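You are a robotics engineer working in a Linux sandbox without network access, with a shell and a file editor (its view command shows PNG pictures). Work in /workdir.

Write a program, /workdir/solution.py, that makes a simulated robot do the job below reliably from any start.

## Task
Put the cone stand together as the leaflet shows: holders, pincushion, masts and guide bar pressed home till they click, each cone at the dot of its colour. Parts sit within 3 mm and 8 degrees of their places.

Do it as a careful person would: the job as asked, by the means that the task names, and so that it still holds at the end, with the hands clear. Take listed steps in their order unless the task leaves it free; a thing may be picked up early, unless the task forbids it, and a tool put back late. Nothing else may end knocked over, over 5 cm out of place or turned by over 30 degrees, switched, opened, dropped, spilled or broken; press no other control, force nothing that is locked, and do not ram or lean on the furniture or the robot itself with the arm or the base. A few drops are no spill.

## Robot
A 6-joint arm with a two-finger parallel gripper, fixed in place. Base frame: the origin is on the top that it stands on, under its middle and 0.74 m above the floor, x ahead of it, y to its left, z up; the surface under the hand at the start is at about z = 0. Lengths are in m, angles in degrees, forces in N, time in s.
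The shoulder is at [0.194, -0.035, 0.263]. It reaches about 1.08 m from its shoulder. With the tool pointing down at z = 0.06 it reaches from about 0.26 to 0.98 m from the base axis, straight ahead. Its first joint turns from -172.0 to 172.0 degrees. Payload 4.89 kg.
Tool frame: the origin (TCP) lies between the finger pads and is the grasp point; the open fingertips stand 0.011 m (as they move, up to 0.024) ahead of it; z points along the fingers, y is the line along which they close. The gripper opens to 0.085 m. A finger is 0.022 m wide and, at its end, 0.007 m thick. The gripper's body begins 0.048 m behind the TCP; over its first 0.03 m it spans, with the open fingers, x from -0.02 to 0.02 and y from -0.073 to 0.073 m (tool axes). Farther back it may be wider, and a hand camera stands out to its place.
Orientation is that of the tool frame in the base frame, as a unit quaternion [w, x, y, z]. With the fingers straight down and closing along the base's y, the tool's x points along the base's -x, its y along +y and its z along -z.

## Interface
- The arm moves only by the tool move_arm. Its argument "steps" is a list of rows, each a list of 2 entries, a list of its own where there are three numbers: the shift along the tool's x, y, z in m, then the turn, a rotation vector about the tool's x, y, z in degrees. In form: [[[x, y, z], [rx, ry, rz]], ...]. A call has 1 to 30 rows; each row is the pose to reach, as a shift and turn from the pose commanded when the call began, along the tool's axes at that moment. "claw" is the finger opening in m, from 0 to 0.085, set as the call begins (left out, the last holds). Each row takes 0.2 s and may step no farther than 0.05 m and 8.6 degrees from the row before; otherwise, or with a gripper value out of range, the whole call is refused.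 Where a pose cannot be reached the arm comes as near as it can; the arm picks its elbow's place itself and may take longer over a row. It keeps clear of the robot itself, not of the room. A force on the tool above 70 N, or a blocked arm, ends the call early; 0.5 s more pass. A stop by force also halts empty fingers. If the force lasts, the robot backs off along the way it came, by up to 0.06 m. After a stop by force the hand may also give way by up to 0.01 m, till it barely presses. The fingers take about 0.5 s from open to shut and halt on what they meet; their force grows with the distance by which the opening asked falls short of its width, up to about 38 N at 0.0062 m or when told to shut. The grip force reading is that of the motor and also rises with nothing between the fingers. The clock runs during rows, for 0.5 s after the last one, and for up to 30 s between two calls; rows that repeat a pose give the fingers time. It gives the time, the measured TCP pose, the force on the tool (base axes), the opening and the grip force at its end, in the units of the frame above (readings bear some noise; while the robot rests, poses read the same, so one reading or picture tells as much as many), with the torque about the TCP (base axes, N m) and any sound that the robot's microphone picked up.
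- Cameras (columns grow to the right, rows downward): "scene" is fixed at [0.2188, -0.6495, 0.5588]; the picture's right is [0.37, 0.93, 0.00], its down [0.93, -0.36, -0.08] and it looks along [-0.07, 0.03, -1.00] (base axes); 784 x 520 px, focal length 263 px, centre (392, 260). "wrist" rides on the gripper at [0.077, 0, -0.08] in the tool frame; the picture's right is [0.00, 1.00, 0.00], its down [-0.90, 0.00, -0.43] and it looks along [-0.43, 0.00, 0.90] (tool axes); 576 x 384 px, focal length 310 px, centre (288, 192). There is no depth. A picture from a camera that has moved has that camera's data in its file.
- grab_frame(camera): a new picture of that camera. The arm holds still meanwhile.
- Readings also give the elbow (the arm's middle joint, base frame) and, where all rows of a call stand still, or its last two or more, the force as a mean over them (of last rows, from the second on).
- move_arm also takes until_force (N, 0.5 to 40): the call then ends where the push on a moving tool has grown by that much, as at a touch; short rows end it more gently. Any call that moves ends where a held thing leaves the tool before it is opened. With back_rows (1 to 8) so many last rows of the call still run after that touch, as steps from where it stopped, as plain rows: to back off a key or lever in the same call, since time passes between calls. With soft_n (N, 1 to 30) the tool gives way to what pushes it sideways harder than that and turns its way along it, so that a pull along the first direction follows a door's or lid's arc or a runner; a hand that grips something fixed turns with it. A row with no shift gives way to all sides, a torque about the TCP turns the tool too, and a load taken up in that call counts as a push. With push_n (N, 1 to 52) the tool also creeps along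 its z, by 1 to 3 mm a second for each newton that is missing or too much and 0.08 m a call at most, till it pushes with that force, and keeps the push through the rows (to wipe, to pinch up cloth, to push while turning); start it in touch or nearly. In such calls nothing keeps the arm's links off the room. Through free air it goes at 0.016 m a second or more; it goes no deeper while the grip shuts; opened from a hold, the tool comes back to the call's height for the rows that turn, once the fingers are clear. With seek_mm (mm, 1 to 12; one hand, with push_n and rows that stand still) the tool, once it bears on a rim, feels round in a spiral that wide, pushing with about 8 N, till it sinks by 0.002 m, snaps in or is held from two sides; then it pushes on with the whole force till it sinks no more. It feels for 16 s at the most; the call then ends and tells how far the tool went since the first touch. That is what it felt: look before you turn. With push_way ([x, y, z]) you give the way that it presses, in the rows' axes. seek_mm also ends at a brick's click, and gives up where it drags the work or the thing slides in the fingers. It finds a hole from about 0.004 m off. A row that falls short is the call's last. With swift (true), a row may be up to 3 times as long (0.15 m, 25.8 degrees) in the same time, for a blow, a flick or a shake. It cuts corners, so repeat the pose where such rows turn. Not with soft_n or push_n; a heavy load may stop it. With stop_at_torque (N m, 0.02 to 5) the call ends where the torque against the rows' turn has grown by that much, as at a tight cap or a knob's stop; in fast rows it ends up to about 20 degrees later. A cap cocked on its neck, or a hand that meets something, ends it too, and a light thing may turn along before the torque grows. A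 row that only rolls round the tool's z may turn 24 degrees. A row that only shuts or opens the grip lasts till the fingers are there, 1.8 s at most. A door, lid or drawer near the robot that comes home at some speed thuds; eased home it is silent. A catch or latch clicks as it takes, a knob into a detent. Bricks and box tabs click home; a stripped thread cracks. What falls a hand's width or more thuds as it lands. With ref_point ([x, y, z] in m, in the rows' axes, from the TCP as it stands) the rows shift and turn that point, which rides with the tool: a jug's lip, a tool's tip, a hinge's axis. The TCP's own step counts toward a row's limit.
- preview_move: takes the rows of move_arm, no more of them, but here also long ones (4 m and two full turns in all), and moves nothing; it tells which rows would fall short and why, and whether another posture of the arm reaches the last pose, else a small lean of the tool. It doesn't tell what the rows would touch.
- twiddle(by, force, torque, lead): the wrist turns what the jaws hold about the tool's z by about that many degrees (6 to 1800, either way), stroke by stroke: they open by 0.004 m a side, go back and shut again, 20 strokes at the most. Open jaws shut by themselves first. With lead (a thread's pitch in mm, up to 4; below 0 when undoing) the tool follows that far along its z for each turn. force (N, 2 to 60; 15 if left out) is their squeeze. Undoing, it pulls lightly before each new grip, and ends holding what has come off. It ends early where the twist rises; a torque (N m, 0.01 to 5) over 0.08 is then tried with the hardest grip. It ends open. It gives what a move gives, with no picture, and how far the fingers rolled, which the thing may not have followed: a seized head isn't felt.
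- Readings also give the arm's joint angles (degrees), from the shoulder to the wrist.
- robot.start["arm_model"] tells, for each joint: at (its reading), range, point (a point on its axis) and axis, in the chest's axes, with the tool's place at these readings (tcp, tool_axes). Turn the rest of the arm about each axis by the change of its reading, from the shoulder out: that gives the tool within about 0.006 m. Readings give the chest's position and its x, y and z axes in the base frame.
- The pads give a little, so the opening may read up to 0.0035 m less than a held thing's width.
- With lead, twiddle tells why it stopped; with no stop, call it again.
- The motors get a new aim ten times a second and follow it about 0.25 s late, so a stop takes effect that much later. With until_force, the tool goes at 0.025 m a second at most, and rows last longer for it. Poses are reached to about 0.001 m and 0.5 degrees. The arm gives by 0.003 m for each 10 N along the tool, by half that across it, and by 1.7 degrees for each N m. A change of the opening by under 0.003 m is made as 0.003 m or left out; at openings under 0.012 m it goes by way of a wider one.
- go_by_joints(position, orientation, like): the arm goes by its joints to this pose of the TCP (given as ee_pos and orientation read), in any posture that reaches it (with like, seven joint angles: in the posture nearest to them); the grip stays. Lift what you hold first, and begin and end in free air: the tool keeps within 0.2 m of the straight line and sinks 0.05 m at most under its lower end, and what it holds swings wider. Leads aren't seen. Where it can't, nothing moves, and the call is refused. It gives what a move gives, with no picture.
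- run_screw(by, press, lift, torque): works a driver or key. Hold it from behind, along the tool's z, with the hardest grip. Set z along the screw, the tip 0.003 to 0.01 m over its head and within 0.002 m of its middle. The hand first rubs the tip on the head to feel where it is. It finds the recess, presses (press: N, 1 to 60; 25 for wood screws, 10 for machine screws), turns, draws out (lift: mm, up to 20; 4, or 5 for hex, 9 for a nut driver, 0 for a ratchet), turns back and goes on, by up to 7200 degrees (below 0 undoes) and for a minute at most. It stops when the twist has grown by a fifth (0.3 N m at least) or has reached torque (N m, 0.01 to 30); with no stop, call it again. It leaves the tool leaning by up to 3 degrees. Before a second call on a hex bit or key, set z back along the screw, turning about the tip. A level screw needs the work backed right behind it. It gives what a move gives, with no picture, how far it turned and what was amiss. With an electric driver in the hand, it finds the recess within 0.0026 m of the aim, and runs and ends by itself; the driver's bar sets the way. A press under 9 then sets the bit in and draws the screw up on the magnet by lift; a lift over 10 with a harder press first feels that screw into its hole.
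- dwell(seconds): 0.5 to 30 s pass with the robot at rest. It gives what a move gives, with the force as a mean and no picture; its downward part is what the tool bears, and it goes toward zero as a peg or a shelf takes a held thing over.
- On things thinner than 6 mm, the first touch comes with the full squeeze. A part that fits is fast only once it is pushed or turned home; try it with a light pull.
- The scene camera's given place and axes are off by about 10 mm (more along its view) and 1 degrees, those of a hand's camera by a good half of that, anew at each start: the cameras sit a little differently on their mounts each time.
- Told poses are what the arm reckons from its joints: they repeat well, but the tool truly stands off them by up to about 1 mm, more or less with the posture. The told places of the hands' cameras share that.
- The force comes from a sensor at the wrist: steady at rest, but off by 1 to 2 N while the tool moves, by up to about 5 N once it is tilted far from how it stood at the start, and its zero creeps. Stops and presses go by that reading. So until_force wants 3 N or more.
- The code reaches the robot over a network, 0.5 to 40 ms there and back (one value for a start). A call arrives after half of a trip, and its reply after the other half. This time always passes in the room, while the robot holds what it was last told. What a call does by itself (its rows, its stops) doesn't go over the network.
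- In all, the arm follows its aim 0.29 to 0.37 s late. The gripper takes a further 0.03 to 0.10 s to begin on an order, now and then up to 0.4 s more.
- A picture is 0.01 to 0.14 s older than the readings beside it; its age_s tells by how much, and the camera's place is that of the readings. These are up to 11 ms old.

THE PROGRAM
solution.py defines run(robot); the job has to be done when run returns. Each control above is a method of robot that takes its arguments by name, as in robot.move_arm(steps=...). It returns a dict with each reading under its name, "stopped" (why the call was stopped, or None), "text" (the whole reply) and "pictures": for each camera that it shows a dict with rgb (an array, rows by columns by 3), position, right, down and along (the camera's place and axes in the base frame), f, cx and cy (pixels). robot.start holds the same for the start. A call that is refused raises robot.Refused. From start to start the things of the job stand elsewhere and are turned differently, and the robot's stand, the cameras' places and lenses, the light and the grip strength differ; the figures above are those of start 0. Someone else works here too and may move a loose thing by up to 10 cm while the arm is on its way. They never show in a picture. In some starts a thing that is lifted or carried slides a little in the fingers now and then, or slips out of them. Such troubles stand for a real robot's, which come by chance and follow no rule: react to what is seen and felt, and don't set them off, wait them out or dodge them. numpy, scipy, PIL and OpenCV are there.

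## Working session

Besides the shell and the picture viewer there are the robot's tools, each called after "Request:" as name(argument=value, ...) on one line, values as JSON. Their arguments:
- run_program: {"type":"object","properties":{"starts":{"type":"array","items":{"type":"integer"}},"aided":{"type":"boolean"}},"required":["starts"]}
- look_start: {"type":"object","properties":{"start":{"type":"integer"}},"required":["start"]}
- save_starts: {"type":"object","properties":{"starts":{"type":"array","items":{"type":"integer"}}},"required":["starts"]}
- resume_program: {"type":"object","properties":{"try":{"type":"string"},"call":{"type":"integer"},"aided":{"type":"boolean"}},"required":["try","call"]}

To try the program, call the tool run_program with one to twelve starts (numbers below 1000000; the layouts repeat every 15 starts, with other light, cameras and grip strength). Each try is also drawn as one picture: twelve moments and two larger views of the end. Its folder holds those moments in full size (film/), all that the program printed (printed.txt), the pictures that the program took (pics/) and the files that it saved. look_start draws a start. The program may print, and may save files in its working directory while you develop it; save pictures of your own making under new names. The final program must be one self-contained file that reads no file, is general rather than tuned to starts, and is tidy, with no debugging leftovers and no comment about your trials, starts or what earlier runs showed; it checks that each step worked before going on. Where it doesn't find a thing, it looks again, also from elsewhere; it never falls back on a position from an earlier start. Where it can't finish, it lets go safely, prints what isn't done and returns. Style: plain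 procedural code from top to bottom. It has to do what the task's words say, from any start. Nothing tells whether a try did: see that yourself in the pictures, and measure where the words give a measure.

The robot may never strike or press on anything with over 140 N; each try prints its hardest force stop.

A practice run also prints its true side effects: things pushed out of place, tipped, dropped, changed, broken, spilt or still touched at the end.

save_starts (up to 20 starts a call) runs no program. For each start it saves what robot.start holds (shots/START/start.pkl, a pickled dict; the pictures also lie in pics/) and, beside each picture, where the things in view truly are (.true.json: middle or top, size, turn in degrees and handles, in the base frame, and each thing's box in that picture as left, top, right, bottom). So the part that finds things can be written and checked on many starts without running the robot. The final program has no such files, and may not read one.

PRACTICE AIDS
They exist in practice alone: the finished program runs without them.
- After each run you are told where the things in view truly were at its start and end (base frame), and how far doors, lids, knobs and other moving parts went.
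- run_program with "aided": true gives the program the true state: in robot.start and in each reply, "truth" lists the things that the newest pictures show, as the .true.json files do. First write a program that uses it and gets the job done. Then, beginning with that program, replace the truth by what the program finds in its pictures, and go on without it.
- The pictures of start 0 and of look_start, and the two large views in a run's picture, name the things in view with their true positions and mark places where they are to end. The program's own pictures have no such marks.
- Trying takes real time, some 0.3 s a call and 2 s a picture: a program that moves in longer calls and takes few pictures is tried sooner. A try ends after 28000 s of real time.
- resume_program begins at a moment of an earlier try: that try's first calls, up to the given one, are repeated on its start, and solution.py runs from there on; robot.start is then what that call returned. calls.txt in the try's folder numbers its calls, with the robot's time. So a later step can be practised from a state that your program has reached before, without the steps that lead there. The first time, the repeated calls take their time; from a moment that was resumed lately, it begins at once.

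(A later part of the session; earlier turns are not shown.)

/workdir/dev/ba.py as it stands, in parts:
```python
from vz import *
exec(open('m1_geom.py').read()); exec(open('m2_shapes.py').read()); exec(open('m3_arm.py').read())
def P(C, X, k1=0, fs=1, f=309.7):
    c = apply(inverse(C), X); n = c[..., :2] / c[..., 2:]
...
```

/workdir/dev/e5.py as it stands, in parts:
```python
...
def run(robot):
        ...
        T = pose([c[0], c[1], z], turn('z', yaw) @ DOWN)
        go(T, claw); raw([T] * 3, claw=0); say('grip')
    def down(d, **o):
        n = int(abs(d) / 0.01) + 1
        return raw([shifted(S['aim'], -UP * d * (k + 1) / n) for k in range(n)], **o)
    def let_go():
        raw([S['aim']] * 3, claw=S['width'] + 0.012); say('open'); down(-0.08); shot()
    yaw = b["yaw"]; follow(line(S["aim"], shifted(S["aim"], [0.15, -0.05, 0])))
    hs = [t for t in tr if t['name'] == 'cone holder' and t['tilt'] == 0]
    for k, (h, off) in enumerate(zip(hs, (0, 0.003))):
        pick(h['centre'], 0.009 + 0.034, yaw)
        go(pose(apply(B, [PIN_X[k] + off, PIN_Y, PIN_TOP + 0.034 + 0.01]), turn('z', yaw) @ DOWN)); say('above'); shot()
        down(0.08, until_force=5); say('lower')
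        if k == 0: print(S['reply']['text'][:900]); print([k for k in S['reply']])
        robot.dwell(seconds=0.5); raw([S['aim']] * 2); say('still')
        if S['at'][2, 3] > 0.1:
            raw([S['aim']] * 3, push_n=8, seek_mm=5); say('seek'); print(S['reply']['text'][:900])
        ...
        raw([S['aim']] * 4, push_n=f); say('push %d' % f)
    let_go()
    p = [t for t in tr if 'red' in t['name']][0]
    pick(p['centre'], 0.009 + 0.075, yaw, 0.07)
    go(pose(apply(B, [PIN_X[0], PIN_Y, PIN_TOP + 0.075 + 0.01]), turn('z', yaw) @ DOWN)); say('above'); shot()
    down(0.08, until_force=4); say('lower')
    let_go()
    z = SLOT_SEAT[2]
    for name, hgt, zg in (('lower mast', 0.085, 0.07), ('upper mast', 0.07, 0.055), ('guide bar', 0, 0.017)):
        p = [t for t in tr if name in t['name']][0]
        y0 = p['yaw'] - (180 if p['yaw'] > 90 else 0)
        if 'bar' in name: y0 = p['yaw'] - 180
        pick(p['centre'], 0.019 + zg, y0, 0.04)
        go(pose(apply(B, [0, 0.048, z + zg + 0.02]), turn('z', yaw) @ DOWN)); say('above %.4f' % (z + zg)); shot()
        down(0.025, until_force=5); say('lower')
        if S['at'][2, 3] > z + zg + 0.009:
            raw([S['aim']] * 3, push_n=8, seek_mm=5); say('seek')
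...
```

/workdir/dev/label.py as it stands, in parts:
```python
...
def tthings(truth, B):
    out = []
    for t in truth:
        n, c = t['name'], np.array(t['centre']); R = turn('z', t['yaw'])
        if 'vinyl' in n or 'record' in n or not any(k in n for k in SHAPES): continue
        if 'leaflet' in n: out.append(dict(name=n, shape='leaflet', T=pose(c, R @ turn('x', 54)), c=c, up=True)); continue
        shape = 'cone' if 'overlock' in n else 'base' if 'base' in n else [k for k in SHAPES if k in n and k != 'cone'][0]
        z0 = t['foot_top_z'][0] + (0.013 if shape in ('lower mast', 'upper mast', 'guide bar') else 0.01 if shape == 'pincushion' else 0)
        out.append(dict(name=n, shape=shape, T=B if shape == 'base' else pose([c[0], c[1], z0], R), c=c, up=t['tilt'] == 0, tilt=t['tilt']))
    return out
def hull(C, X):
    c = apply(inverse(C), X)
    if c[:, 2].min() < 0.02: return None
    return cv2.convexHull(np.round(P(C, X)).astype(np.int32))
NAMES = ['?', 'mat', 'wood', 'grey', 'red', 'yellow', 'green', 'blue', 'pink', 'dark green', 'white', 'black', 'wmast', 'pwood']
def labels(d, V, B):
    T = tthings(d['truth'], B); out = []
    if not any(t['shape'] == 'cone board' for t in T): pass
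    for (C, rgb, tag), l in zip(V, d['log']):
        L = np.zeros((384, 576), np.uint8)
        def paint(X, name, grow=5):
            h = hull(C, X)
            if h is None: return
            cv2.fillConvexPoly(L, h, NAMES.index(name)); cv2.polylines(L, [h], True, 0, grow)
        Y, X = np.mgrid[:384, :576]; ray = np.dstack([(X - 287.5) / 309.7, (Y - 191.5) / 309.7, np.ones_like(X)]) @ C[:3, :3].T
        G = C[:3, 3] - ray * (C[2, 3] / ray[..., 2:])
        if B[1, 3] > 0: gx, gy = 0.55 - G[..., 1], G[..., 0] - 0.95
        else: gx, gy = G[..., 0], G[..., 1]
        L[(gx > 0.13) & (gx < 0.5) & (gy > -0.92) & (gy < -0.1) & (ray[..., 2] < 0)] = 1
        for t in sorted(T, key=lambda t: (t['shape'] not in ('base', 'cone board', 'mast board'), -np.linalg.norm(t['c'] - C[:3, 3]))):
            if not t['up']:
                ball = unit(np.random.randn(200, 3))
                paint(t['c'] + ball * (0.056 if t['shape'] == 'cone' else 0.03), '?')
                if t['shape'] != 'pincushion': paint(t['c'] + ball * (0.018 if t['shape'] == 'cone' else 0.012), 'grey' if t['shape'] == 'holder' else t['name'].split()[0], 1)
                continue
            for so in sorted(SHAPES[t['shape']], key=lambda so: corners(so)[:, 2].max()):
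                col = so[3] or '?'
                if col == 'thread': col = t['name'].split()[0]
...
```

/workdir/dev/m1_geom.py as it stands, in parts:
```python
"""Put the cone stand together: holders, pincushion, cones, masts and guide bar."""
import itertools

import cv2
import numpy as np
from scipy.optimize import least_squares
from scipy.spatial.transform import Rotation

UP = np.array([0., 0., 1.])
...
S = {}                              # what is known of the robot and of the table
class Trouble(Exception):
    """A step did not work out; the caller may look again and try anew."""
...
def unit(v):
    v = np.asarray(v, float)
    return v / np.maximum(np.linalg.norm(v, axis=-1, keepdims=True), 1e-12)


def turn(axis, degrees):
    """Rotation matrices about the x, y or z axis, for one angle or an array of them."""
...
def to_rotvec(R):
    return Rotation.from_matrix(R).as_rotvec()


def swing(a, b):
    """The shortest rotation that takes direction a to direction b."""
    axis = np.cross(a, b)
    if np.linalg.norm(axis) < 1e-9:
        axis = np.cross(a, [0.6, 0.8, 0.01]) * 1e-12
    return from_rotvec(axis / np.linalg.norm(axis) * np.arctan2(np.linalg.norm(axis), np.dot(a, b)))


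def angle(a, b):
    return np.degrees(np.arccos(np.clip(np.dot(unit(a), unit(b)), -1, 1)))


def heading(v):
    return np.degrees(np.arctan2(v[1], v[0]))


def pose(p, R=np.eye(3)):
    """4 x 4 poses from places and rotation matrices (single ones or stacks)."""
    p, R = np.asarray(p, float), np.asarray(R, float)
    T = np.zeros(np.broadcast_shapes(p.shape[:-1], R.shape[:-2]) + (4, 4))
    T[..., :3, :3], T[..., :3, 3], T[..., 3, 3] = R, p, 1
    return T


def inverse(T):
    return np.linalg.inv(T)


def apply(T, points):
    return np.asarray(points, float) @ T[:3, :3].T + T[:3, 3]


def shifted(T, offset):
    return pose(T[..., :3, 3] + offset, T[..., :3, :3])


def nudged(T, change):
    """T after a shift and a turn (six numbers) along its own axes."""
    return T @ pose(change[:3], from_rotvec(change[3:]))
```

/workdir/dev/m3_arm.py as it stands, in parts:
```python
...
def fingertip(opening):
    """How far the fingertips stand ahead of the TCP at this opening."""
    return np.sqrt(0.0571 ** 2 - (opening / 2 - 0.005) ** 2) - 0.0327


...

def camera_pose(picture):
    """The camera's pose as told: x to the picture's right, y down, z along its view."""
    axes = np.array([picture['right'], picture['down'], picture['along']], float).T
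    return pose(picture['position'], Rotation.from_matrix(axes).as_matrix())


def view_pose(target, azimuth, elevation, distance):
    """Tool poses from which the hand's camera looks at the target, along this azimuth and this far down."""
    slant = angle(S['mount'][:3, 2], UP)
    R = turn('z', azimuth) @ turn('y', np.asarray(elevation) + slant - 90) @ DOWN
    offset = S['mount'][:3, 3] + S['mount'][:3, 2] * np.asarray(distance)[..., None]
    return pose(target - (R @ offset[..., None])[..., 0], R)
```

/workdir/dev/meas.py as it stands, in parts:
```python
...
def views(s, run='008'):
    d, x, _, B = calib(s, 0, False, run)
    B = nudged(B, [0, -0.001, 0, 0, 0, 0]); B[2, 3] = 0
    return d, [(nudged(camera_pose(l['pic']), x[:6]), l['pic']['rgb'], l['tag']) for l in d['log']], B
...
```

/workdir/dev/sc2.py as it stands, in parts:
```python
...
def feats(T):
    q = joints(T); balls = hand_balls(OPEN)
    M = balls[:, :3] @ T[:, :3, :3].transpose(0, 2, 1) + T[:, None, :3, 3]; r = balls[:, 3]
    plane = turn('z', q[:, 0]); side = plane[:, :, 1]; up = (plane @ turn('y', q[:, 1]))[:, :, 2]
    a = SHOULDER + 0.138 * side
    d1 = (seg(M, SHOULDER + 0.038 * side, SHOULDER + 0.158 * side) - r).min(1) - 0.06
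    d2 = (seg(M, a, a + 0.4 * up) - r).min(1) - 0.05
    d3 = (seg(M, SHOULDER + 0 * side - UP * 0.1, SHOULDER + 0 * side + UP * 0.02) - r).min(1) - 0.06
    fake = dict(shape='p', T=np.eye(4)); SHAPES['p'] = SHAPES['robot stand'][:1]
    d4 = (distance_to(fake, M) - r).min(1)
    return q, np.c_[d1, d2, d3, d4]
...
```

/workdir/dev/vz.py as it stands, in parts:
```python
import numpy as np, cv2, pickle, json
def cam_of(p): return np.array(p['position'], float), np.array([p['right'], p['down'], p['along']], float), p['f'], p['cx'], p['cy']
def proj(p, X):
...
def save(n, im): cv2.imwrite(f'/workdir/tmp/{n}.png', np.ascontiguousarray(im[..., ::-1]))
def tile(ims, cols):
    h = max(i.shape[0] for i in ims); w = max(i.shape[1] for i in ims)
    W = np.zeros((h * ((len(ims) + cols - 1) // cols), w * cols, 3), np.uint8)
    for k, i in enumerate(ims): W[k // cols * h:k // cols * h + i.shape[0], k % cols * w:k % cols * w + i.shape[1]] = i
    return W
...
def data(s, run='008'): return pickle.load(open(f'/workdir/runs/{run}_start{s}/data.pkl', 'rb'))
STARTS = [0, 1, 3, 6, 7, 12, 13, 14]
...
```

View /workdir/tmp/a.png

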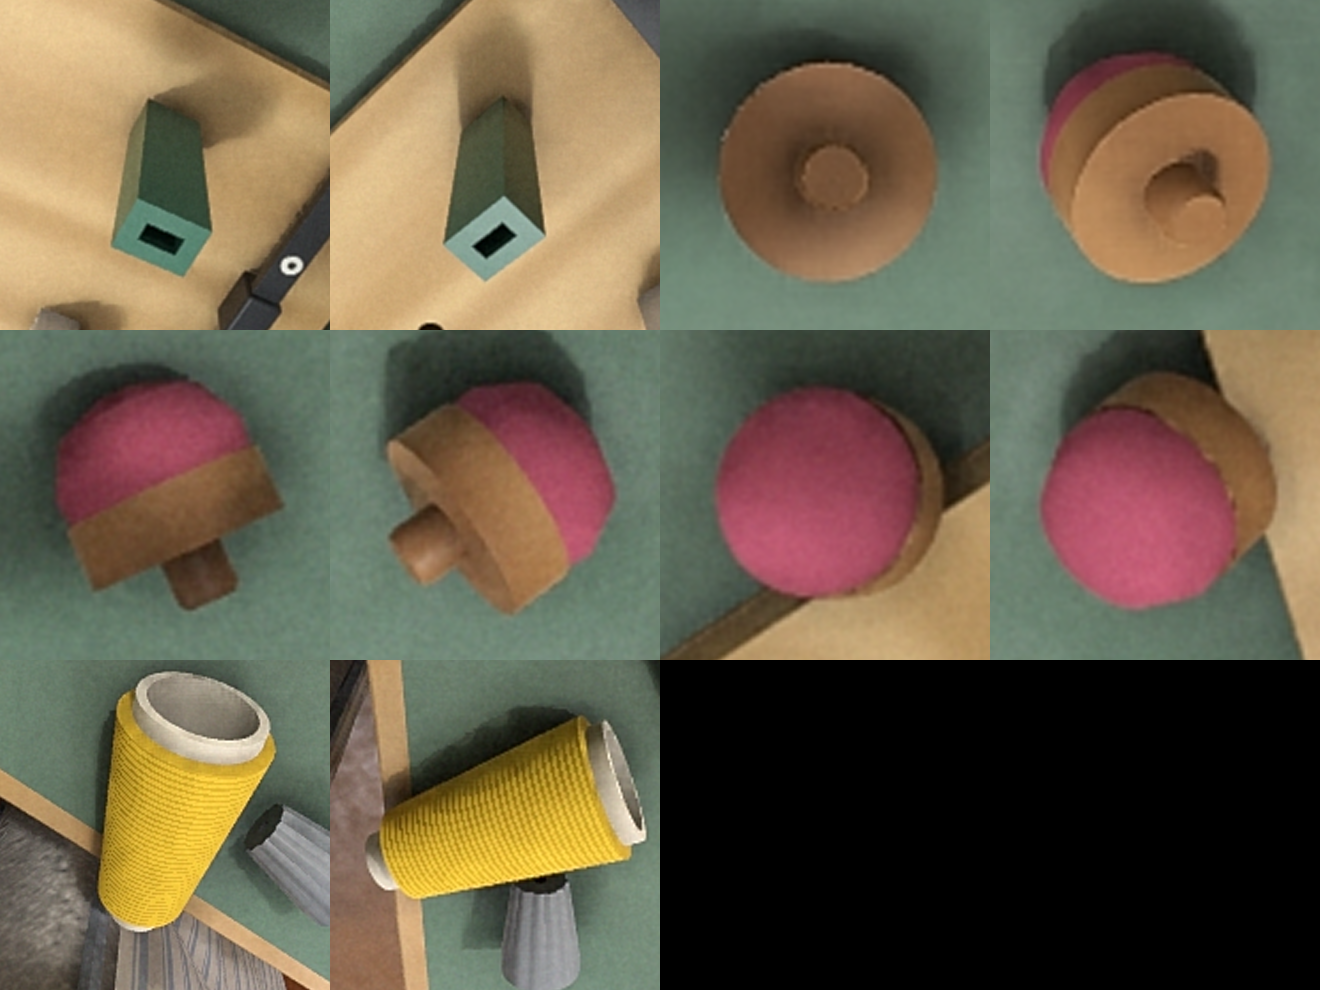

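```bash
cd /workdir/dev; python3 - <<'EOF'
s = open('m1_geom.py').read()
s = s.replace("import itertools\n", "import functools\nimport itertools\n").replace("from scipy.optimize import least_squares\n", "from scipy.spatial import ConvexHull\n")
open('m1_geom.py', 'w').write(s)
s = open('ba.py').read().replace("from vz import *\n", "from vz import *\nfrom scipy.optimize import least_squares\n"); open('ba.py', 'w').write(s)
EOF
cp m2_shapes.py old_m2.py
cat > m2_shapes.py <<'EOF'


# ---------------------------------------------------------------- the things' shapes
# A shape is a list of convex solids in the thing's own frame, whose origin is the middle of the face that it seats on:
# ('box', middle, size, colour) or ('round', (x, y), [(radius, height), ...], colour). Flat ones are marks and holes.

PLATE_TOP, PIN_TOP = 0.022, 0.084
PIN_X, PIN_Y, DOT_Y = (-0.1035, -0.0345, 0.0345, 0.1035), -0.022, -0.06
SLOT_SEAT, ROUND_SEAT = (0, 0.048, 0.038), (0.1, 0.044, 0.032)
CONE_COLOURS = ('red', 'yellow', 'green', 'blue')
TENON = ('box', (0, 0, -0.0065), (0.011, 0.005, 0.013), None)
SHAPES = {
    'holder': [('round', (0, 0), [(0.0167, 0), (0.0105, 0.044)], 'grey'),
               ('round', (0, 0), [(0.0025, 0.044)], 'dark')],
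    'cone': [('round', (0, 0), [(0.026, 0.008), (0.018, 0.089)], 'thread'),
             ('round', (0, 0), [(0.022, 0), (0.0212, 0.008)], 'pale'),
             ('round', (0, 0), [(0.013, 0.089), (0.012, 0.098)], 'pale'),
             ('round', (0, 0), [(0.0085, 0.098)], 'dark')],
    'pincushion': [('round', (0, 0), [(0.017, 0.012), (0.018, 0.016), (0.017, 0.021), (0.0135, 0.026), (0.008, 0.0297), (0.002, 0.031)], 'pink'),
                   ('round', (0, 0), [(0.019, 0), (0.019, 0.012)], 'brown'),
                   ('round', (0, 0), [(0.005, -0.01), (0.006, -0.008), (0.006, 0)], 'brown')],
    'lower mast': [('box', (0, 0, 0.0425), (0.024, 0.018, 0.085), 'dark green'), TENON,
                   ('box', (0, 0, 0.085), (0.012, 0.0063, 0), 'dark')],
    'upper mast': [('box', (0, 0, 0.035), (0.021, 0.015, 0.07), 'pale'), TENON,
                   ('box', (0, 0, 0.07), (0.012, 0.0063, 0), 'dark')],
    'guide bar': [('box', (0, 0, 0.011), (0.028, 0.018, 0.022), 'black'), TENON,
                  ('box', (0, 0, 0.01), (0.2, 0.012, 0.006), 'black')]
    + [('round', (x, 0), [(0.004, 0.0135)], 'bright') for x in (-0.09, -0.034, 0.034, 0.09)],
    'base': [('box', (0, 0, 0.013), (0.29, 0.145, 0.018), 'white'),
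             ('box', (0, 0.048, 0.03), (0.028, 0.022, 0.016), None),
             ('round', ROUND_SEAT[:2], [(0.0155, PLATE_TOP), (0.0155, ROUND_SEAT[2])], None)]
    + [('round', (x, PIN_Y), [(0.002, PLATE_TOP), (0.002, PIN_TOP)], None) for x in PIN_X]
    + [('round', (x, DOT_Y), [(0.006, PLATE_TOP)], 'dark') for x in PIN_X]
    + [('box', SLOT_SEAT, (0.012, 0.0063, 0), 'dark'), ('round', ROUND_SEAT[:2], [(0.0064, ROUND_SEAT[2])], 'dark')],
    'cone board': [('box', (0, 0, 0.0045), (0.21, 0.27, 0.009), 'wood')],
    'mast board': [('box', (0, 0, 0.0095), (0.21, 0.27, 0.019), 'wood')],
    'leaflet': [('box', (0, 0, 0), (0.42, 0.328, 0.002), 'pale')],
    'robot stand': [('box', (0.015, -0.04, 0.085), (0.275, 0.345, 0.032), None),
                    ('round', (0, 0), [(0.11, 0), (0.11, 0.08)], None),
                    ('round', (0.06, 0), [(0.07, 0.1), (0.07, 0.33)], None),
                    ('round', (-0.085, -0.17), [(0.035, 0.1), (0.035, 1.0)], None)],
}
MARKS = ('dark', 'bright')
# How each shape may rest, as (tilt about its x axis, tilt about its y axis).
RESTS = {'holder': [(0, 0), (0, 98.5), (0, 180)], 'cone': [(0, 0), (0, 96)],
         'pincushion': [(0, 0), (0, 37), (0, 90), (0, 120), (0, 155)],
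         'lower mast': [(0, 0), (90, 0), (0, 90)], 'upper mast': [(0, 0), (90, 0), (0, 90)],
         'guide bar': [(0, 0), (45, 0), (90, 0), (180, 0)],
         'base': [(0, 0)], 'cone board': [(0, 0)], 'mast board': [(0, 0)], 'leaflet': [(54, 0)]}


def corners(solid):
    """Points whose convex hull is the solid."""
    form, at, size, _ = solid
    if form == 'box':
        return np.array(list(itertools.product((-0.5, 0.5), repeat=3))) * size + at
    around = turn('z', np.arange(0, 360, 10))[:, :, 0]
    return np.vstack([around * radius + [at[0], at[1], height] for radius, height in size])


@functools.cache
def hulls(shape):
    """Each solid's corners, bounding planes (none for a mark) and colour."""
    return [(corners(solid), None if solid[3] in MARKS else np.unique(ConvexHull(corners(solid)).equations.round(7), axis=0), solid[3])
            for solid in SHAPES[shape]]


@functools.cache
def bounds(shape):
    """All corners of a shape, their middle and the radius of the ball that holds them."""
    points = np.vstack([hull[0] for hull in hulls(shape)])
    centre = (points.min(0) + points.max(0)) / 2
    return points, centre, np.linalg.norm(points - centre, axis=1).max()


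def middle(thing):
    return apply(thing['T'], bounds(thing['shape'])[1])


def is_round(shape):
    return SHAPES[shape][0][0] == 'round'


def resting(shape, R):
    """The pose in which the shape, turned by R, touches the table with its middle over the origin."""
    points, centre, _ = bounds(shape)
    return pose([*-(R @ centre)[:2], -(points @ R[2]).min()], R)


def solid_distance(solid, local):
    form, at, size, _ = solid
    if form == 'box':
        over = np.abs(local - at) - np.array(size) / 2
    else:
        radius, height = np.array(size).T
        side = np.hypot(local[..., 0] - at[0], local[..., 1] - at[1]) - np.interp(local[..., 2], height, radius)
        over = np.stack([side, np.maximum(height[0] - local[..., 2], local[..., 2] - height[-1])], -1)
    return np.linalg.norm(np.maximum(over, 0), axis=-1) + np.minimum(over.max(-1), 0)


def distance_to(thing, points):
    """Distance from points to a thing; below zero inside it."""
    local = (points - thing['T'][:3, 3]) @ thing['T'][:3, :3]
    return np.min([solid_distance(solid, local) for solid in SHAPES[thing['shape']] if solid[3] not in MARKS], 0)


@functools.cache
def skin(shape, spacing=0.012):
    """Points spread over a shape's surface."""
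    points = []
    for form, at, size, _ in SHAPES[shape]:
        if form == 'box':
            axes = [np.linspace(-0.5, 0.5, int(s / spacing) + 2) for s in size]
            grid = np.stack(np.meshgrid(*axes), -1).reshape(-1, 3)
            points.append(grid[np.abs(grid).max(1) > 0.499] * size + at)
        else:
            radius, height = np.array(size).T
            around = turn('z', np.arange(0, 360, 30))[:, :, 0]
            for h in np.linspace(height[0], height[-1], int(np.ptp(height) / spacing) + 2):
                points.append(around * np.interp(h, height, radius) + [at[0], at[1], h])
    return np.vstack(points)


def others(*skip):
    """The things whose places are known, but for these."""
    return [thing for thing in S['things'] if thing['T'] is not None and not any(thing is one for one in skip)]
EOF
cat > m4_vision.py <<'EOF'


# ---------------------------------------------------------------- pictures
# A pixel's hue is its warmth, its red against green and its lightness, on a log scale and counted from the table mat's.
# A colour is one or more boxes of such hues.

HUE = np.array([[0.55, 0.28, -0.83], [0.83, -1.38, 0.55], [1 / 3, 1 / 3, 1 / 3]], np.float32)
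COLOURS = {'mat': [((-0.08, 0.04), (-0.04, 0.04), (-0.8, 0.35))],
           'wood': [((0.28, 0.5), (0.14, 0.25), (-0.8, 0.7))],
           'brown': [((0.3, 0.75), (0.29, 0.5), (-1.2, 0.3)), ((0.25, 0.7), (0.2, 0.5), (-1.3, -0.4))],
           'grey': [((-0.15, 0.06), (0.17, 0.28), (-1.0, 0.33))],
           'white': [((0, 0.13), (0.15, 0.26), (0.2, 1.2))],
           'pale': [((0.03, 0.22), (0.16, 0.27), (-0.35, 1.2))],
           'black': [((-0.25, 0.15), (0.17, 0.3), (-2, -0.1))],
           'red': [((0.36, 0.75), (0.85, 1.4), (-1.6, -0.2))],
           'yellow': [((0.8, 1.5), (-0.5, -0.1), (-1.2, 0.5))],
           'green': [((-0.2, 0.15), (-0.8, -0.42), (-1.5, -0.1))],
           'blue': [((-0.95, -0.45), (0.15, 0.42), (-1.5, 0))],
           'pink': [((0.1, 0.31), (0.75, 1.1), (-0.9, 0.45))],
           'dark green': [((-0.2, 0.3), (-0.3, -0.11), (-1.2, 0.5)), ((-0.05, 0.33), (-0.3, 0.06), (-1.2, -0.45))]}


def hue_of(rgb, mat):
    hue = np.log(rgb + 4) @ HUE.T - mat
    hue[..., 0] += 0.2 * np.minimum(hue[..., 2] + 0.1, 0)       # shade is warmer than light
    return hue


def likeness(hue, colour):
    """How well hues fit a colour, from 0 to 1."""
    best = 0
    for box in COLOURS[colour]:
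        off = sum((np.maximum(np.maximum(low - hue[..., k], hue[..., k] - high), 0) / soft) ** 2
                  for k, ((low, high), soft) in enumerate(zip(box, (0.06, 0.05, 0.15))))
        best = np.maximum(best, np.exp(-off))
    return best


def mat_hue(views):
    """The hue of the green mat, which fills much of these views, as their camera renders it."""
    hues = np.vstack([(np.log(cv2.GaussianBlur(view['rgb'], (0, 0), 1.5)[::5, ::5] + 4) @ HUE.T).reshape(-1, 3) for view in views])
    inside = (hues[:, 1] < -0.1) & (hues[:, 2] > 3.7)
    for _ in range(4):
        if not inside.any():
            raise Trouble('the table is not in sight')
        inside = (np.abs(hues - np.median(hues[inside], 0)) < [0.08, 0.06, 0.6]).all(1)
    return np.median(hues[inside], 0)


def colour_map(view, colour):
    """The likeness of a view's pixels to a colour; NaN where the fingers hide the view."""
    if colour not in view['maps']:
        like = likeness(hue_of(cv2.GaussianBlur(view['rgb'], (0, 0), 0.8), S['mat']), colour)
        view['maps'][colour] = np.where(view['clear'], like, np.nan).astype(np.float16)
    return view['maps'][colour]


def camera_pose(picture):
    """The camera's pose as told: x to the picture's right, y down, z along its view."""
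    axes = np.array([picture['right'], picture['down'], picture['along']], float).T
    return pose(picture['position'], Rotation.from_matrix(axes).as_matrix())


def camera(view):
    return view['tool'] @ S['mount']


def pixels(view, seen):
    """Where points, given in the camera's axes, fall in the picture."""
    return seen[..., :2] / np.maximum(seen[..., 2:], 1e-3) * view['f'] + view['centre']


def project(view, points):
    return pixels(view, apply(inverse(camera(view)), points))


def pick_pixels(image, uv, outside):
    u, v = np.moveaxis(np.rint(uv).astype(int), -1, 0)
    height, width = image.shape
    return np.where((u > 1) & (v > 1) & (u < width - 2) & (v < height - 2), image[v.clip(0, height - 1), u.clip(0, width - 1)], outside)


def as_view(picture, opening):
    """A picture of the hand's camera, with the tool's pose and the pixels that the fingers leave clear."""
    view = dict(rgb=np.asarray(picture['rgb'], np.float32), f=picture['f'], centre=np.array([picture['cx'], picture['cy']]) - 0.5,
                tool=camera_pose(picture) @ inverse(S['told mount']), maps={})
    clear = np.ones(view['rgb'].shape[:2], np.uint8)
    tip, y = fingertip(opening), opening / 2
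    pad = list(itertools.product((-0.0115, 0.0115), (y - 0.001, y + 0.01), (tip + 0.001, tip - 0.04)))
    links = list(itertools.product((-0.02, 0.02), (y + 0.002, y + 0.03), [tip - 0.036])) + list(itertools.product((-0.02, 0.02), (0.012, 0.085), [-0.055]))
    for side, points in itertools.product((1, -1), (pad, links)):
        uv = pixels(view, apply(inverse(S['mount']), np.array(points) * [1, side, 1]))
        cv2.fillConvexPoly(clear, cv2.convexHull(np.rint(uv).astype(np.int32)), 0)
    view['clear'] = cv2.erode(clear, np.ones((5, 5) if S['calibrated'] else (45, 45), np.uint8)) > 0
    return view


def behind(eye, points, shape, T, but=None):
    """Which points a shape hides from the eye; its solid number `but` does not count."""
    hidden = np.zeros(len(points), bool)
    _, centre, radius = bounds(shape)
    eye, points = apply(inverse(T), eye), apply(inverse(T), points)
    rays = points - eye
    if not len(points) or np.linalg.norm(np.cross(unit(rays), centre - eye), axis=1).min() > radius:
        return hidden
    for k, (_, planes, _) in enumerate(hulls(shape)):
        if planes is not None and k != but:
            rate = rays @ planes[:, :3].T + 1e-12
            share = -(planes[:, :3] @ eye + planes[:, 3]) / rate
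            enter, leave = np.where(rate < 0, share, 0).max(1), np.where(rate > 0, share, 9).min(1)
            hidden |= (enter < leave) & ((1 - enter) * np.linalg.norm(rays, axis=1) > 0.001)
    return hidden


def in_sight(view, points, thing=None):
    """Which points lie in the picture, hidden neither by the fingers nor by another thing."""
    seen = pick_pixels(view['clear'], project(view, points), False)
    for other in others(thing):
        if 'board' not in other['shape'] and not (other['shape'] == 'base' and points[:, 2].min() < 0.05):
            seen[seen] = ~behind(camera(view)[:3, 3], points[seen], other['shape'], other['T'])
    return seen


def outline(view, thing, T, wanted, most=60):
    """For each wanted solid of a thing at pose T: its colour, and points and outward normals along its edge in the view."""
    to_camera = inverse(camera(view)) @ T
    eye = inverse(to_camera)[:3, 3]
    for number, (points, _, colour) in enumerate(hulls(thing['shape'])):
        seen = apply(to_camera, points)
        if colour is None or ('marks' if colour in MARKS else 'solids') not in wanted or seen[:, 2].min() < 0.02:
            continue
        uv = pixels(view, seen)
        ring = cv2.convexHull(uv.astype(np.float32), returnPoints=False)[:, 0]
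        ring = np.r_[ring, ring[0]]
        along = np.r_[0, np.cumsum(np.linalg.norm(np.diff(uv[ring], axis=0), axis=1))]
        count = int(np.clip(along[-1] / (2 if colour in MARKS else 4), 4, most))
        at = (np.arange(count) + 0.5) * along[-1] / count
        k = np.clip(np.searchsorted(along, at) - 1, 0, len(ring) - 2)
        share = ((at - along[k]) / (along[k + 1] - along[k] + 1e-9))[:, None]
        edge = points[ring[k]] * (1 - share) + points[ring[k + 1]] * share
        normals = unit(uv[ring[k + 1]] - uv[ring[k]])[:, ::-1] * [1, -1]
        free = ~behind(eye, edge, thing['shape'], np.eye(4), number)
        if free.any():
            yield thing.get('colour') if colour == 'thread' else colour, edge[free], normals[free]


def edges(view, thing, reach, wanted):
    """Look across a thing's outline, this many pixels each way, for its edge in the picture.

    Gives the outline's points and normals, the pixels of the edge, how sure each is, and how far off it lies."""
    found = [np.zeros((0, 9))]
    for colour, points, normals in outline(view, thing, thing['T'], wanted, 120):
        seen = in_sight(view, apply(thing['T'], points), thing)
        points, normals = points[seen], normals[seen]
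        if not len(points):
            continue
        uv = project(view, apply(thing['T'], points))
        steps = np.arange(-2 * reach - 4, 2 * reach + 5) / 2
        across = uv[:, None] + normals[:, None] * steps[:, None]
        along = (normals[:, ::-1] * [1, -1])[:, None]
        rgb = sum(cv2.remap(view['rgb'], (across + along * s).astype(np.float32), None, cv2.INTER_LINEAR, borderMode=cv2.BORDER_REPLICATE)
                  for s in (-1, 0, 1)) / 3
        slope = np.linalg.norm(rgb[:, 6:-2] - rgb[:, 2:-6], axis=2)
        inner, outer = rgb[:, :-8], rgb[:, 8:]
        if colour in MARKS:
            change = np.log((outer.min(2) + 10) / (inner.min(2) + 10)) * (2 if colour == 'dark' else -2)
        else:
            change = likeness(hue_of(inner, S['mat']), colour) - 0.7 * likeness(hue_of(outer, S['mat']), colour)
        sure = change.clip(0.05, 1) * np.minimum(slope / (0.12 * (inner + outer).mean(2) + 8), 1) * pick_pixels(view['clear'], across[:, 4:-4], 0)
        peak = (slope[:, 1:-1] >= slope[:, :-2]) & (slope[:, 1:-1] > slope[:, 2:])
        k = (peak * (sure * slope ** 0.3 * np.exp(-0.7 * (steps[4:-4] / reach) ** 2))[:, 1:-1]).argmax(1) + 1
        rows = np.arange(len(k))
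        before, top, after = slope[rows, k - 1], slope[rows, k], slope[rows, k + 1]
        off = steps[4:-4][k] + 0.25 * ((after - before) / np.maximum(2 * top - before - after, 1e-3)).clip(-1, 1)
        found.append(np.c_[points, normals, uv + normals * off[:, None], sure[rows, k] * peak[rows, k - 1], off])
    found = np.vstack(found)
    return found[:, :3], found[:, 3:5], found[:, 5:7], found[:, 7], found[:, 8]


def support(thing, views, wanted=('solids', 'marks')):
    """The share of a thing's visible outline that the views bear out."""
    sure, off = np.concatenate([edges(view, thing, 3, wanted)[3:] for view in views], 1)
    return (sure * np.exp(-(off / 1.5) ** 2)).sum() / (len(sure) + 10)


def fit(thing, views, reaches, slack, axes=np.eye(3), wanted=('solids', 'marks')):
    """Move a thing till its outline lies on the edges in the views.

    slack tells how far it may be off: shifts in mm, then turns in degrees, along the axes. Six more numbers free the camera's mount too."""
    slack = np.array(slack) * np.resize(np.repeat([0.001, np.pi / 180], 3), len(slack))
    frame, mount = pose(middle(thing), axes), S['mount']
    local = inverse(frame) @ thing['T']
    x = np.zeros(len(slack))

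    def poses(x):
        return nudged(frame, x[:6]) @ local, nudged(mount, x[6:]) if len(x) > 6 else mount

    def misfit(x):
        T, lens = poses(x)
        return np.concatenate([((pixels(view, apply(inverse(view['tool'] @ lens) @ T, points)) - uv) * normals).sum(1)
                               for view, (points, normals, uv, _, _) in zip(views, found)])

    for reach in reaches:
        found = [edges(view, thing, reach, wanted) for view in views]
        sure = np.concatenate([f[3] for f in found])
        slopes = np.stack([misfit(x + 1e-5 * e) - misfit(x) for e in np.eye(len(x))], 1) / 1e-5
        for _ in range(4):
            miss = misfit(x)
            weighted = slopes * (0.2 * sure / (1 + (miss * 3.5 / reach) ** 2) ** 2)[:, None]
            x = x - np.linalg.solve(weighted.T @ slopes + np.diag(slack ** -2.), weighted.T @ miss + x / slack ** 2)
        thing['T'], S['mount'] = poses(x)


def grain_of(shape):
    """The step of a search for this shape."""
    return 0.012 if shape not in PARTS else 0.005 if shape == 'cone' else 0.003


def grid(low, high, step):
    return np.stack(np.meshgrid(np.arange(low[0], high[0] + 1e-6, step), np.arange(low[1], high[1] + 1e-6, step), [0.]), -1)[:, :, 0]


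def inside_table(points):
    """How far points lie inside the table's edge."""
    return -(points[..., :2] @ S['table'][:, :2].T + S['table'][:, 2]).max(-1)


def likely_spots(thing, views, count, near=None, radius=1.3):
    """Places where the views agree on a patch of the thing's colour and about its size."""
    shape = thing['shape']
    colours = [thing.get('colour') or SHAPES[shape][0][3]] + ['brown'] * (shape == 'pincushion')
    step = 1.5 * grain_of(shape)
    width = np.sort(np.ptp(hulls(shape)[0][0], axis=0))[1]
    low, high = S['table box']
    if near is not None:
        low, high = near[:2] - radius - width, near[:2] + radius + width
    spots = grid(low, high, step)
    heights = {round(apply(resting(shape, turn('x', a) @ turn('y', b)), bounds(shape)[1])[2], 2) for a, b in RESTS[shape]}
    peaks = []
    for height in heights:
        points = spots + UP * (height + 0.006 * (shape in PARTS))
        like = np.array([np.max([pick_pixels(colour_map(view, c), project(view, points), np.nan) for c in colours], 0) for view in views], np.float32)
        votes = np.nansum(like, 0) / (np.isfinite(like).sum(0) + 0.4).astype(np.float32)
        votes = cv2.GaussianBlur(votes, (0, 0), 0.25 * width / step) - 0.8 * cv2.GaussianBlur(votes, (0, 0), (1.2 * width + 0.01) / step)
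        top = (votes == cv2.dilate(votes, np.ones((5, 5)))) & (votes > 0.04) & (inside_table(points) > -0.06)
        peaks += list(zip(votes[top], points[top]))
    chosen = []
    for _, point in sorted(peaks, key=lambda peak: -peak[0]):
        taken = any(distance_to(other, point) < 0.002 for other in others(thing) if (other['shape'] in PARTS) == (shape in PARTS))
        too_far = near is not None and np.linalg.norm(point[:2] - near[:2]) > radius
        if not taken and not too_far and all(np.linalg.norm(point[:2] - p[:2]) > 3 * grain_of(shape) for p in chosen):
            chosen.append(point)
        if len(chosen) == count:
            break
    return chosen


def guesses(thing, views, spot):
    """Try the thing's rests in all headings around a spot; the best of each rest as (score, pose)."""
    shape = thing['shape']
    grain, radius = grain_of(shape), bounds(shape)[2]
    around = grid([-3 * grain] * 2, [3 * grain] * 2, grain).reshape(-1, 3)
    shifts = np.vstack([around + UP * lift for lift in ((0, 0.008, 0.02) if shape in PARTS else [0])])
    best = []
    for about_x, about_y in RESTS[shape]:
        upright = about_x % 180 == 0 and about_y % 180 == 0
        span = 1 if upright and is_round(shape) else 180 if upright else 360
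        tried = []
        for yaw in np.arange(0, span, np.degrees(1.8 * grain / radius)):
            T = shifted(resting(shape, turn('z', yaw) @ turn('x', about_x) @ turn('y', about_y)), spot * [1, 1, 0])
            total, count = np.zeros(len(shifts)), np.zeros(len(shifts))
            for view in views:
                to_camera = inverse(camera(view))
                for colour, points, normals in outline(view, thing, T, ['solids'], 28):
                    seen = apply(to_camera @ T, points) + (shifts @ to_camera[:3, :3].T)[:, None]
                    uv, probe = pixels(view, seen), normals * grain * view['f'] / seen[..., 2:]
                    like = colour_map(view, colour)
                    step = pick_pixels(like, uv - probe, np.nan).astype(np.float32) - pick_pixels(like, uv + probe, np.nan)
                    weight = 0.4 if colour == 'pale' and shape == 'cone' else 1
                    total, count = total + weight * np.nansum(step, 1), count + weight * np.isfinite(step).sum(1)
            score = total / (count + 12)
            tried.append((score.max(), yaw, shifted(T, shifts[score.argmax()])))
        tried.sort(key=lambda t: -t[0])
        best += tried[:1] + [t for t in tried if abs((t[1] - tried[0][1] + 180) % 360 - 180) > 60][:1]
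    return [(score, T) for score, _, T in best]


def tilt_of(T):
    return angle(T[:3, 2], UP)


def settle(thing, views, reaches=(8, 5, 3, 2)):
    """Fit a thing that rests on the table; one that is nearly upright is taken to be upright."""
    if thing['shape'] in PARTS:
        fit(thing, views, reaches, [10, 10, 4, 8, 8, 15])
        if tilt_of(thing['T']) > 5:
            return
        frame = pose(middle(thing))
        thing['T'] = frame @ pose([0, 0, 0], swing(thing['T'][:3, 2], UP)) @ inverse(frame) @ thing['T']
        fit(thing, views, reaches[-2:], [5, 5, 3, 0.01, 0.01, 10])
    else:
        fit(thing, views, reaches, [20, 20, 0.1, 0.01, 0.01, 8], wanted=['solids'])


def locate(thing, views, near=None, radius=1.3, count=4):
    """Search the views for a thing, anywhere on the table or near a place. Sets its best pose and gives that pose's support."""
    tried = []
    for spot in likely_spots(thing, views, count, near, radius):
        good = [view for view in views if thing['shape'] not in PARTS or in_sight(view, spot[None], thing)[0]]
        good = sorted(good, key=lambda view: np.linalg.norm(camera(view)[:3, 3] - spot))[:4 if thing['shape'] in PARTS else 9]
        if good:
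            tried += [(score, T, good) for score, T in guesses(thing, good, spot)]
    tried.sort(key=lambda t: -t[0])
    best = (0, None)
    for score, T, good in tried[:6]:
        if score > 0.55 * tried[0][0]:
            thing['T'] = T
            settle(thing, good, (6, 4, 3, 2) if thing['shape'] in PARTS else (14, 10, 8))
            merit = support(thing, good) if thing['shape'] in PARTS else score
            overlaps = any(distance_to(other, middle(thing)) < 0 for other in others(thing))
            if merit > best[0] and not overlaps:
                best = (merit, thing['T'])
    thing['T'] = best[1]
    return best[0]
EOF
sed -i "s/^MARKS = .*/MARKS = ('dark', 'bright')\nPARTS = ('holder', 'pincushion', 'cone', 'lower mast', 'upper mast', 'guide bar')/" m2_shapes.py
python3 - <<'EOF'
s=open('m3_arm.py').read()
a=s.index('def camera_pose'); b=s.index('def view_pose')
open('m3_arm.py','w').write(s[:a]+s[b:])
EOF
cat > vt.py <<'EOF'
from vz import *
import time
for f in ('m1_geom', 'm2_shapes', 'm3_arm', 'm4_vision'): exec(open('/workdir/dev/%s.py' % f).read())
np.set_printoptions(suppress=True, linewidth=200)
def new_things():
    T = [dict(name=n, shape=n, T=None) for n in ('leaflet', 'base', 'mast board', 'cone board')]
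    T += [dict(name=c + ' cone', shape='cone', colour=c, T=None) for c in CONE_COLOURS]
    T += [dict(name=n, shape=n, T=None) for n in ('pincushion', 'guide bar', 'lower mast', 'upper mast') + ('holder',) * 4]
    return [dict(name='robot stand', shape='robot stand', T=np.eye(4))] + T
def load(s, run='008'):
    d = data(s, run); S.clear(); S.update({'told mount': d['mount'], 'mount': d['mount'], 'calibrated': False, 'things': new_things()})
    V = [dict(as_view(l['pic'], l['width']), tag=l['tag'], log=l) for l in d['log']]
    S['mat'] = mat_hue([v for v in V if v['tag'] == 'survey'])
    return d, V
def table_from(views):
    spots = grid([-1.2, -1.2], [1.2, 1.2], 0.01)
    like = np.array([pick_pixels(colour_map(v, 'mat'), project(v, spots), np.nan) for v in views], np.float32)
    m = cv2.morphologyEx((np.nansum(like, 0) > 0.5).astype(np.uint8), cv2.MORPH_OPEN, np.ones((2, 2), np.uint8))
    n, lab, st, _ = cv2.connectedComponentsWithStats(cv2.dilate(m, np.ones((5, 5), np.uint8)))
    p = spots[(lab == 1 + st[1:, 4].argmax()) & (m > 0)][:, :2]
    S['table'] = ConvexHull(p).equations; S['table box'] = p.min(0) - 0.08, p.max(0) + 0.08
def draw(view, things, k=1, box=None):
    im = view['rgb'].astype(np.uint8).copy()
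    ed = cv2.morphologyEx(view['clear'].astype(np.uint8), cv2.MORPH_GRADIENT, np.ones((2, 2), np.uint8)) > 0; im[ed] = (0, 255, 255)
    x0, y0 = 0, 0
    if box is not None:
        x0, y0, h = box; k = k / h
        im = cv2.warpAffine(im, np.array([[k, 0, -k * x0 + (k - 1) / 2], [0, k, -k * y0 + (k - 1) / 2]]), (int(k * h + .5),) * 2, flags=cv2.INTER_CUBIC)
    else: im = cv2.resize(im, None, fx=k, fy=k, interpolation=cv2.INTER_CUBIC)
    for t in things:
        if t['T'] is None or t['shape'] == 'robot stand': continue
        pts, nr, uv, sure, off = edges(view, t, 3, ('solids', 'marks'))
        for p, q, o in zip(project(view, apply(t['T'], pts)), sure, off):
            g = q * np.exp(-(o / 1.5) ** 2)
            x, y = ((p - [x0, y0] + 0.5) * k - 0.5).round().astype(int)
            if 0 <= x < im.shape[1] - 1 and 0 <= y < im.shape[0] - 1: im[y:y + 2, x:x + 2] = (255, 0, 255) if g < 0.3 else (0, 255, 0)
    return im
def zoom(view, t, size=330, things=None):
    c = middle(t); u = project(view, c); z = apply(inverse(camera(view)), c)[2]; h = bounds(t['shape'])[2] * 2.3 * view['f'] / z
    return draw(view, things or [t], size, (u[0] - h / 2, u[1] - h / 2, h))
def tname(t): return {'holder': 'cone holder', 'cone': t.get('colour', '') + ' overlock', 'base': 'stand base'}.get(t['shape'], t['shape'])
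def compare(t, truth):
    c = [u for u in truth if tname(t) in u['name']]
    if t['T'] is None or not c: return 'none'
    u = min(c, key=lambda u: np.linalg.norm(middle(t) - u['centre']))
    s = 'err %s tilt %.1f/%d' % (np.round((middle(t) - u['centre']) * 1000, 1), tilt_of(t['T']), u['tilt'])
    if not is_round(t['shape']): s += ' yaw %.1f' % ((heading(t['T'][:3, 0]) - u['yaw'] + 90) % 180 - 90)
    return s
def thing(n): return [t for t in S['things'] if t['name'] == n][0]
EOF
cat > t1.py <<'EOF'
from vt import *
import sys
cal = {}
for s in [int(a) for a in sys.argv[1:]] or STARTS:
    d, V = load(s); sv = [v for v in V if v['tag'] == 'survey']; bv = [v for v in V if v['tag'] == 'base']
    table_from(sv); t0 = time.time()
    for n in ('leaflet', 'base'):
        t = thing(n); q = locate(t, sv); print(s, n, '%.2f' % q, compare(t, d['truth']), '%.1f s' % (time.time() - t0))
    b = thing('base')
    fit(b, sv + bv, (25, 16, 10, 6, 4), [20, 20, 2, 0.01, 0.01, 8, 8, 8, 8, 1, 1, 1], wanted=['solids'])
    T = b['T']; qs = []
    for flip in (0, 180): b['T'] = T @ pose([0, 0, 0], turn('z', flip)); qs.append(support(b, bv, ['marks']))
    b['T'] = T @ pose([0, 0, 0], turn('z', 180 * np.argmax(qs)))
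    fit(b, bv, (5, 3, 2, 2), [5, 5, 2, 0.01, 0.01, 2, 8, 8, 8, 1, 1, 1], wanted=['marks'])
    e = inverse(S['told mount']) @ S['mount']
    print('   flips', np.round(qs, 2), 'marks %.2f' % support(b, bv, ['marks']), compare(b, d['truth']), 'cam', np.round(e[:3, 3] * 1000, 1), np.round(np.degrees(to_rotvec(e[:3, :3])), 2), '%.1f s' % (time.time() - t0))
    cal[s] = (S['mount'], b['T'], thing('leaflet')['T'])
if len(cal) > 3: pickle.dump(cal, open('/workdir/tmp/cal.pkl', 'wb'))
save('a', tile([draw(v, S['things'], 0.8) for v in sv[:6] + bv[:3]], 3))
EOF
python3 t1.py
```

```text
0 leaflet 0.58 err [-4.2  3.1  0.3] tilt 54.0/0 yaw -0.7 0.3 s
0 base 0.69 err [-4.3 -1.2 -2. ] tilt 0.0/0 yaw -0.9 0.8 s
   flips [0.01 0.71] marks 0.92 err [ 0.1 -0.   1.6] tilt 0.0/0 yaw -0.5 cam [ 0.3  3.3 -4.4] [ 0.23 -0.41 -0.68] 1.1 s
1 leaflet 0.38 err [ 0.9 -5.6  0.3] tilt 54.0/0 yaw -5.6 0.5 s
1 base 0.69 err [ 8.5  7.5 -2. ] tilt 0.0/0 yaw -0.1 1.0 s
   flips [0.01 0.6 ] marks 0.92 err [-0.6 -0.2  1.6] tilt 0.0/0 yaw 0.1 cam [ 5.6 10.2  4.8] [-0.06 -0.1   0.17] 1.3 s
3 leaflet 0.34 err [376.5  47.9   0.3] tilt 54.0/0 yaw 52.2 0.3 s
3 base 0.76 err [-1.2 -3.2 -2. ] tilt 0.0/0 yaw 0.3 0.8 s
   flips [0.66 0.04] marks 0.88 err [0.6 0.5 2.1] tilt 0.0/0 yaw 0.4 cam [-2.7 -0.6  1.9] [ 0.13 -0.08  0.12] 1.0 s
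6 leaflet 0.32 err [-67.7   4.5   0.3] tilt 54.0/0 yaw -32.2 0.5 s
6 base 0.56 err [ 2.7  1.1 -2. ] tilt 0.0/0 yaw -0.7 1.0 s
   flips [0.01 0.62] marks 0.94 err [ 0.2 -0.2  2.1] tilt 0.0/0 yaw -0.1 cam [-4.5 -0.2  8.8] [0.3  1.28 0.03] 1.3 s
7 leaflet 0.34 err [ -3.6 -17.9   0.3] tilt 54.0/0 yaw -1.3 0.5 s
7 base 0.55 err [ 0.1 -0.2 -2. ] tilt 0.0/0 yaw 0.1 1.1 s
   flips [0.68 0.01] marks 0.95 err [-0.2  0.3  0.9] tilt 0.0/0 yaw -0.2 cam [ 2.7 -0.8 -0.8] [-0.06 -0.42  0.33] 1.4 s
12 leaflet 0.41 err [-0.6  5.3  0.3] tilt 54.0/0 yaw -2.6 0.5 s
12 base 0.67 err [ 1.6  9.4 -2. ] tilt 0.0/0 yaw -1.9 1.0 s
   flips [0.63 0.01] marks 0.94 err [-0.2 -0.5  2.4] tilt 0.0/0 yaw 0.3 cam [ 3.  -4.7 -0.4] [0.25 0.6  0.1 ] 1.3 s
13 leaflet 0.51 err [-2.6  9.   0.3] tilt 54.0/0 yaw -0.1 0.5 s
13 base 0.63 err [-0.5 -0.  -1.9] tilt 0.0/0 yaw 0.2 1.0 s
   flips [0.6  0.02] marks 0.94 err [0.1 0.2 1.9] tilt 0.0/0 yaw 0.4 cam [-0.4 -0.   9.6] [ 0.29  0.31 -0.27] 1.3 s
14 leaflet 0.33 err [259.3  14.1   0.3] tilt 54.0/0 yaw 81.8 0.5 s
14 base 0.61 err [-0.1 -0.1 -2. ] tilt 0.0/0 yaw 0.6 1.1 s
   flips [0.62 0.05] marks 0.91 err [ 0.8 -1.4  1.1] tilt 0.0/0 yaw 0.6 cam [-0.5 -4.1 -6.4] [-0.69  0.36  0.09] 1.3 s
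```

```bash
cd /workdir/dev; python3 - <<'EOF'
s=open('m4_vision.py').read()
s=s.replace("around = grid([-3 * grain] * 2, [3 * grain] * 2, grain).reshape(-1, 3)","span = grain * (3 if shape in PARTS else 12 if shape == 'leaflet' else 5)\n    around = grid([-span, -span], [span, span], grain).reshape(-1, 3)")
s=s.replace("span = 1 if upright","sweep = 1 if upright").replace("np.arange(0, span, np.deg","np.arange(0, sweep, np.deg")
s=s.replace("score = total / (count + 12)","score = total / (count + (12 if shape in PARTS else 80))")
open('m4_vision.py','w').write(s)
EOF
python3 t1.py | grep -v flips; python3 t1.py 3 >/dev/null
```

```text
0 leaflet 0.19 err [-4.2  3.1  0.3] tilt 54.0/0 yaw -0.7 0.8 s
0 base 0.52 err [-0.9 -0.3 -2. ] tilt 0.0/0 yaw 1.4 1.4 s
1 leaflet 0.19 err [ 0.9 -5.6  0.3] tilt 54.0/0 yaw -5.6 1.7 s
1 base 0.44 err [ 8.5  7.5 -2. ] tilt 0.0/0 yaw -0.1 2.3 s
3 leaflet 0.15 err [296.4 111.5   0.3] tilt 54.0/0 yaw 52.4 0.9 s
3 base 0.49 err [-0.5 -4.1 -2. ] tilt 0.0/0 yaw 0.8 1.5 s
6 leaflet 0.16 err [1.4 8.7 0.3] tilt 54.0/0 yaw -0.6 1.6 s
6 base 0.53 err [ 2.7  1.1 -2. ] tilt 0.0/0 yaw -0.7 2.2 s
7 leaflet 0.17 err [-1.3 -5.1  0.3] tilt 54.0/0 yaw 0.5 1.6 s
7 base 0.56 err [ 0.1 -0.2 -2. ] tilt 0.0/0 yaw 0.1 2.2 s
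12 leaflet 0.15 err [265.8 -42.4   0.3] tilt 54.0/0 yaw -6.4 1.6 s
12 base 0.44 err [ 0.5 -7.3 -2. ] tilt 0.0/0 yaw -2.3 2.2 s
13 leaflet 0.17 err [427.8  60.9   0.3] tilt 54.0/0 yaw 80.2 1.6 s
13 base 0.54 err [-3.9 -2.7 -2. ] tilt 0.0/0 yaw -0.4 2.2 s
14 leaflet 0.18 err [ 2.5 -2.6  0.3] tilt 54.0/0 yaw -0.3 1.7 s
14 base 0.55 err [ 2.1 -0.9 -2. ] tilt 0.0/0 yaw -0.0 2.3 s
```

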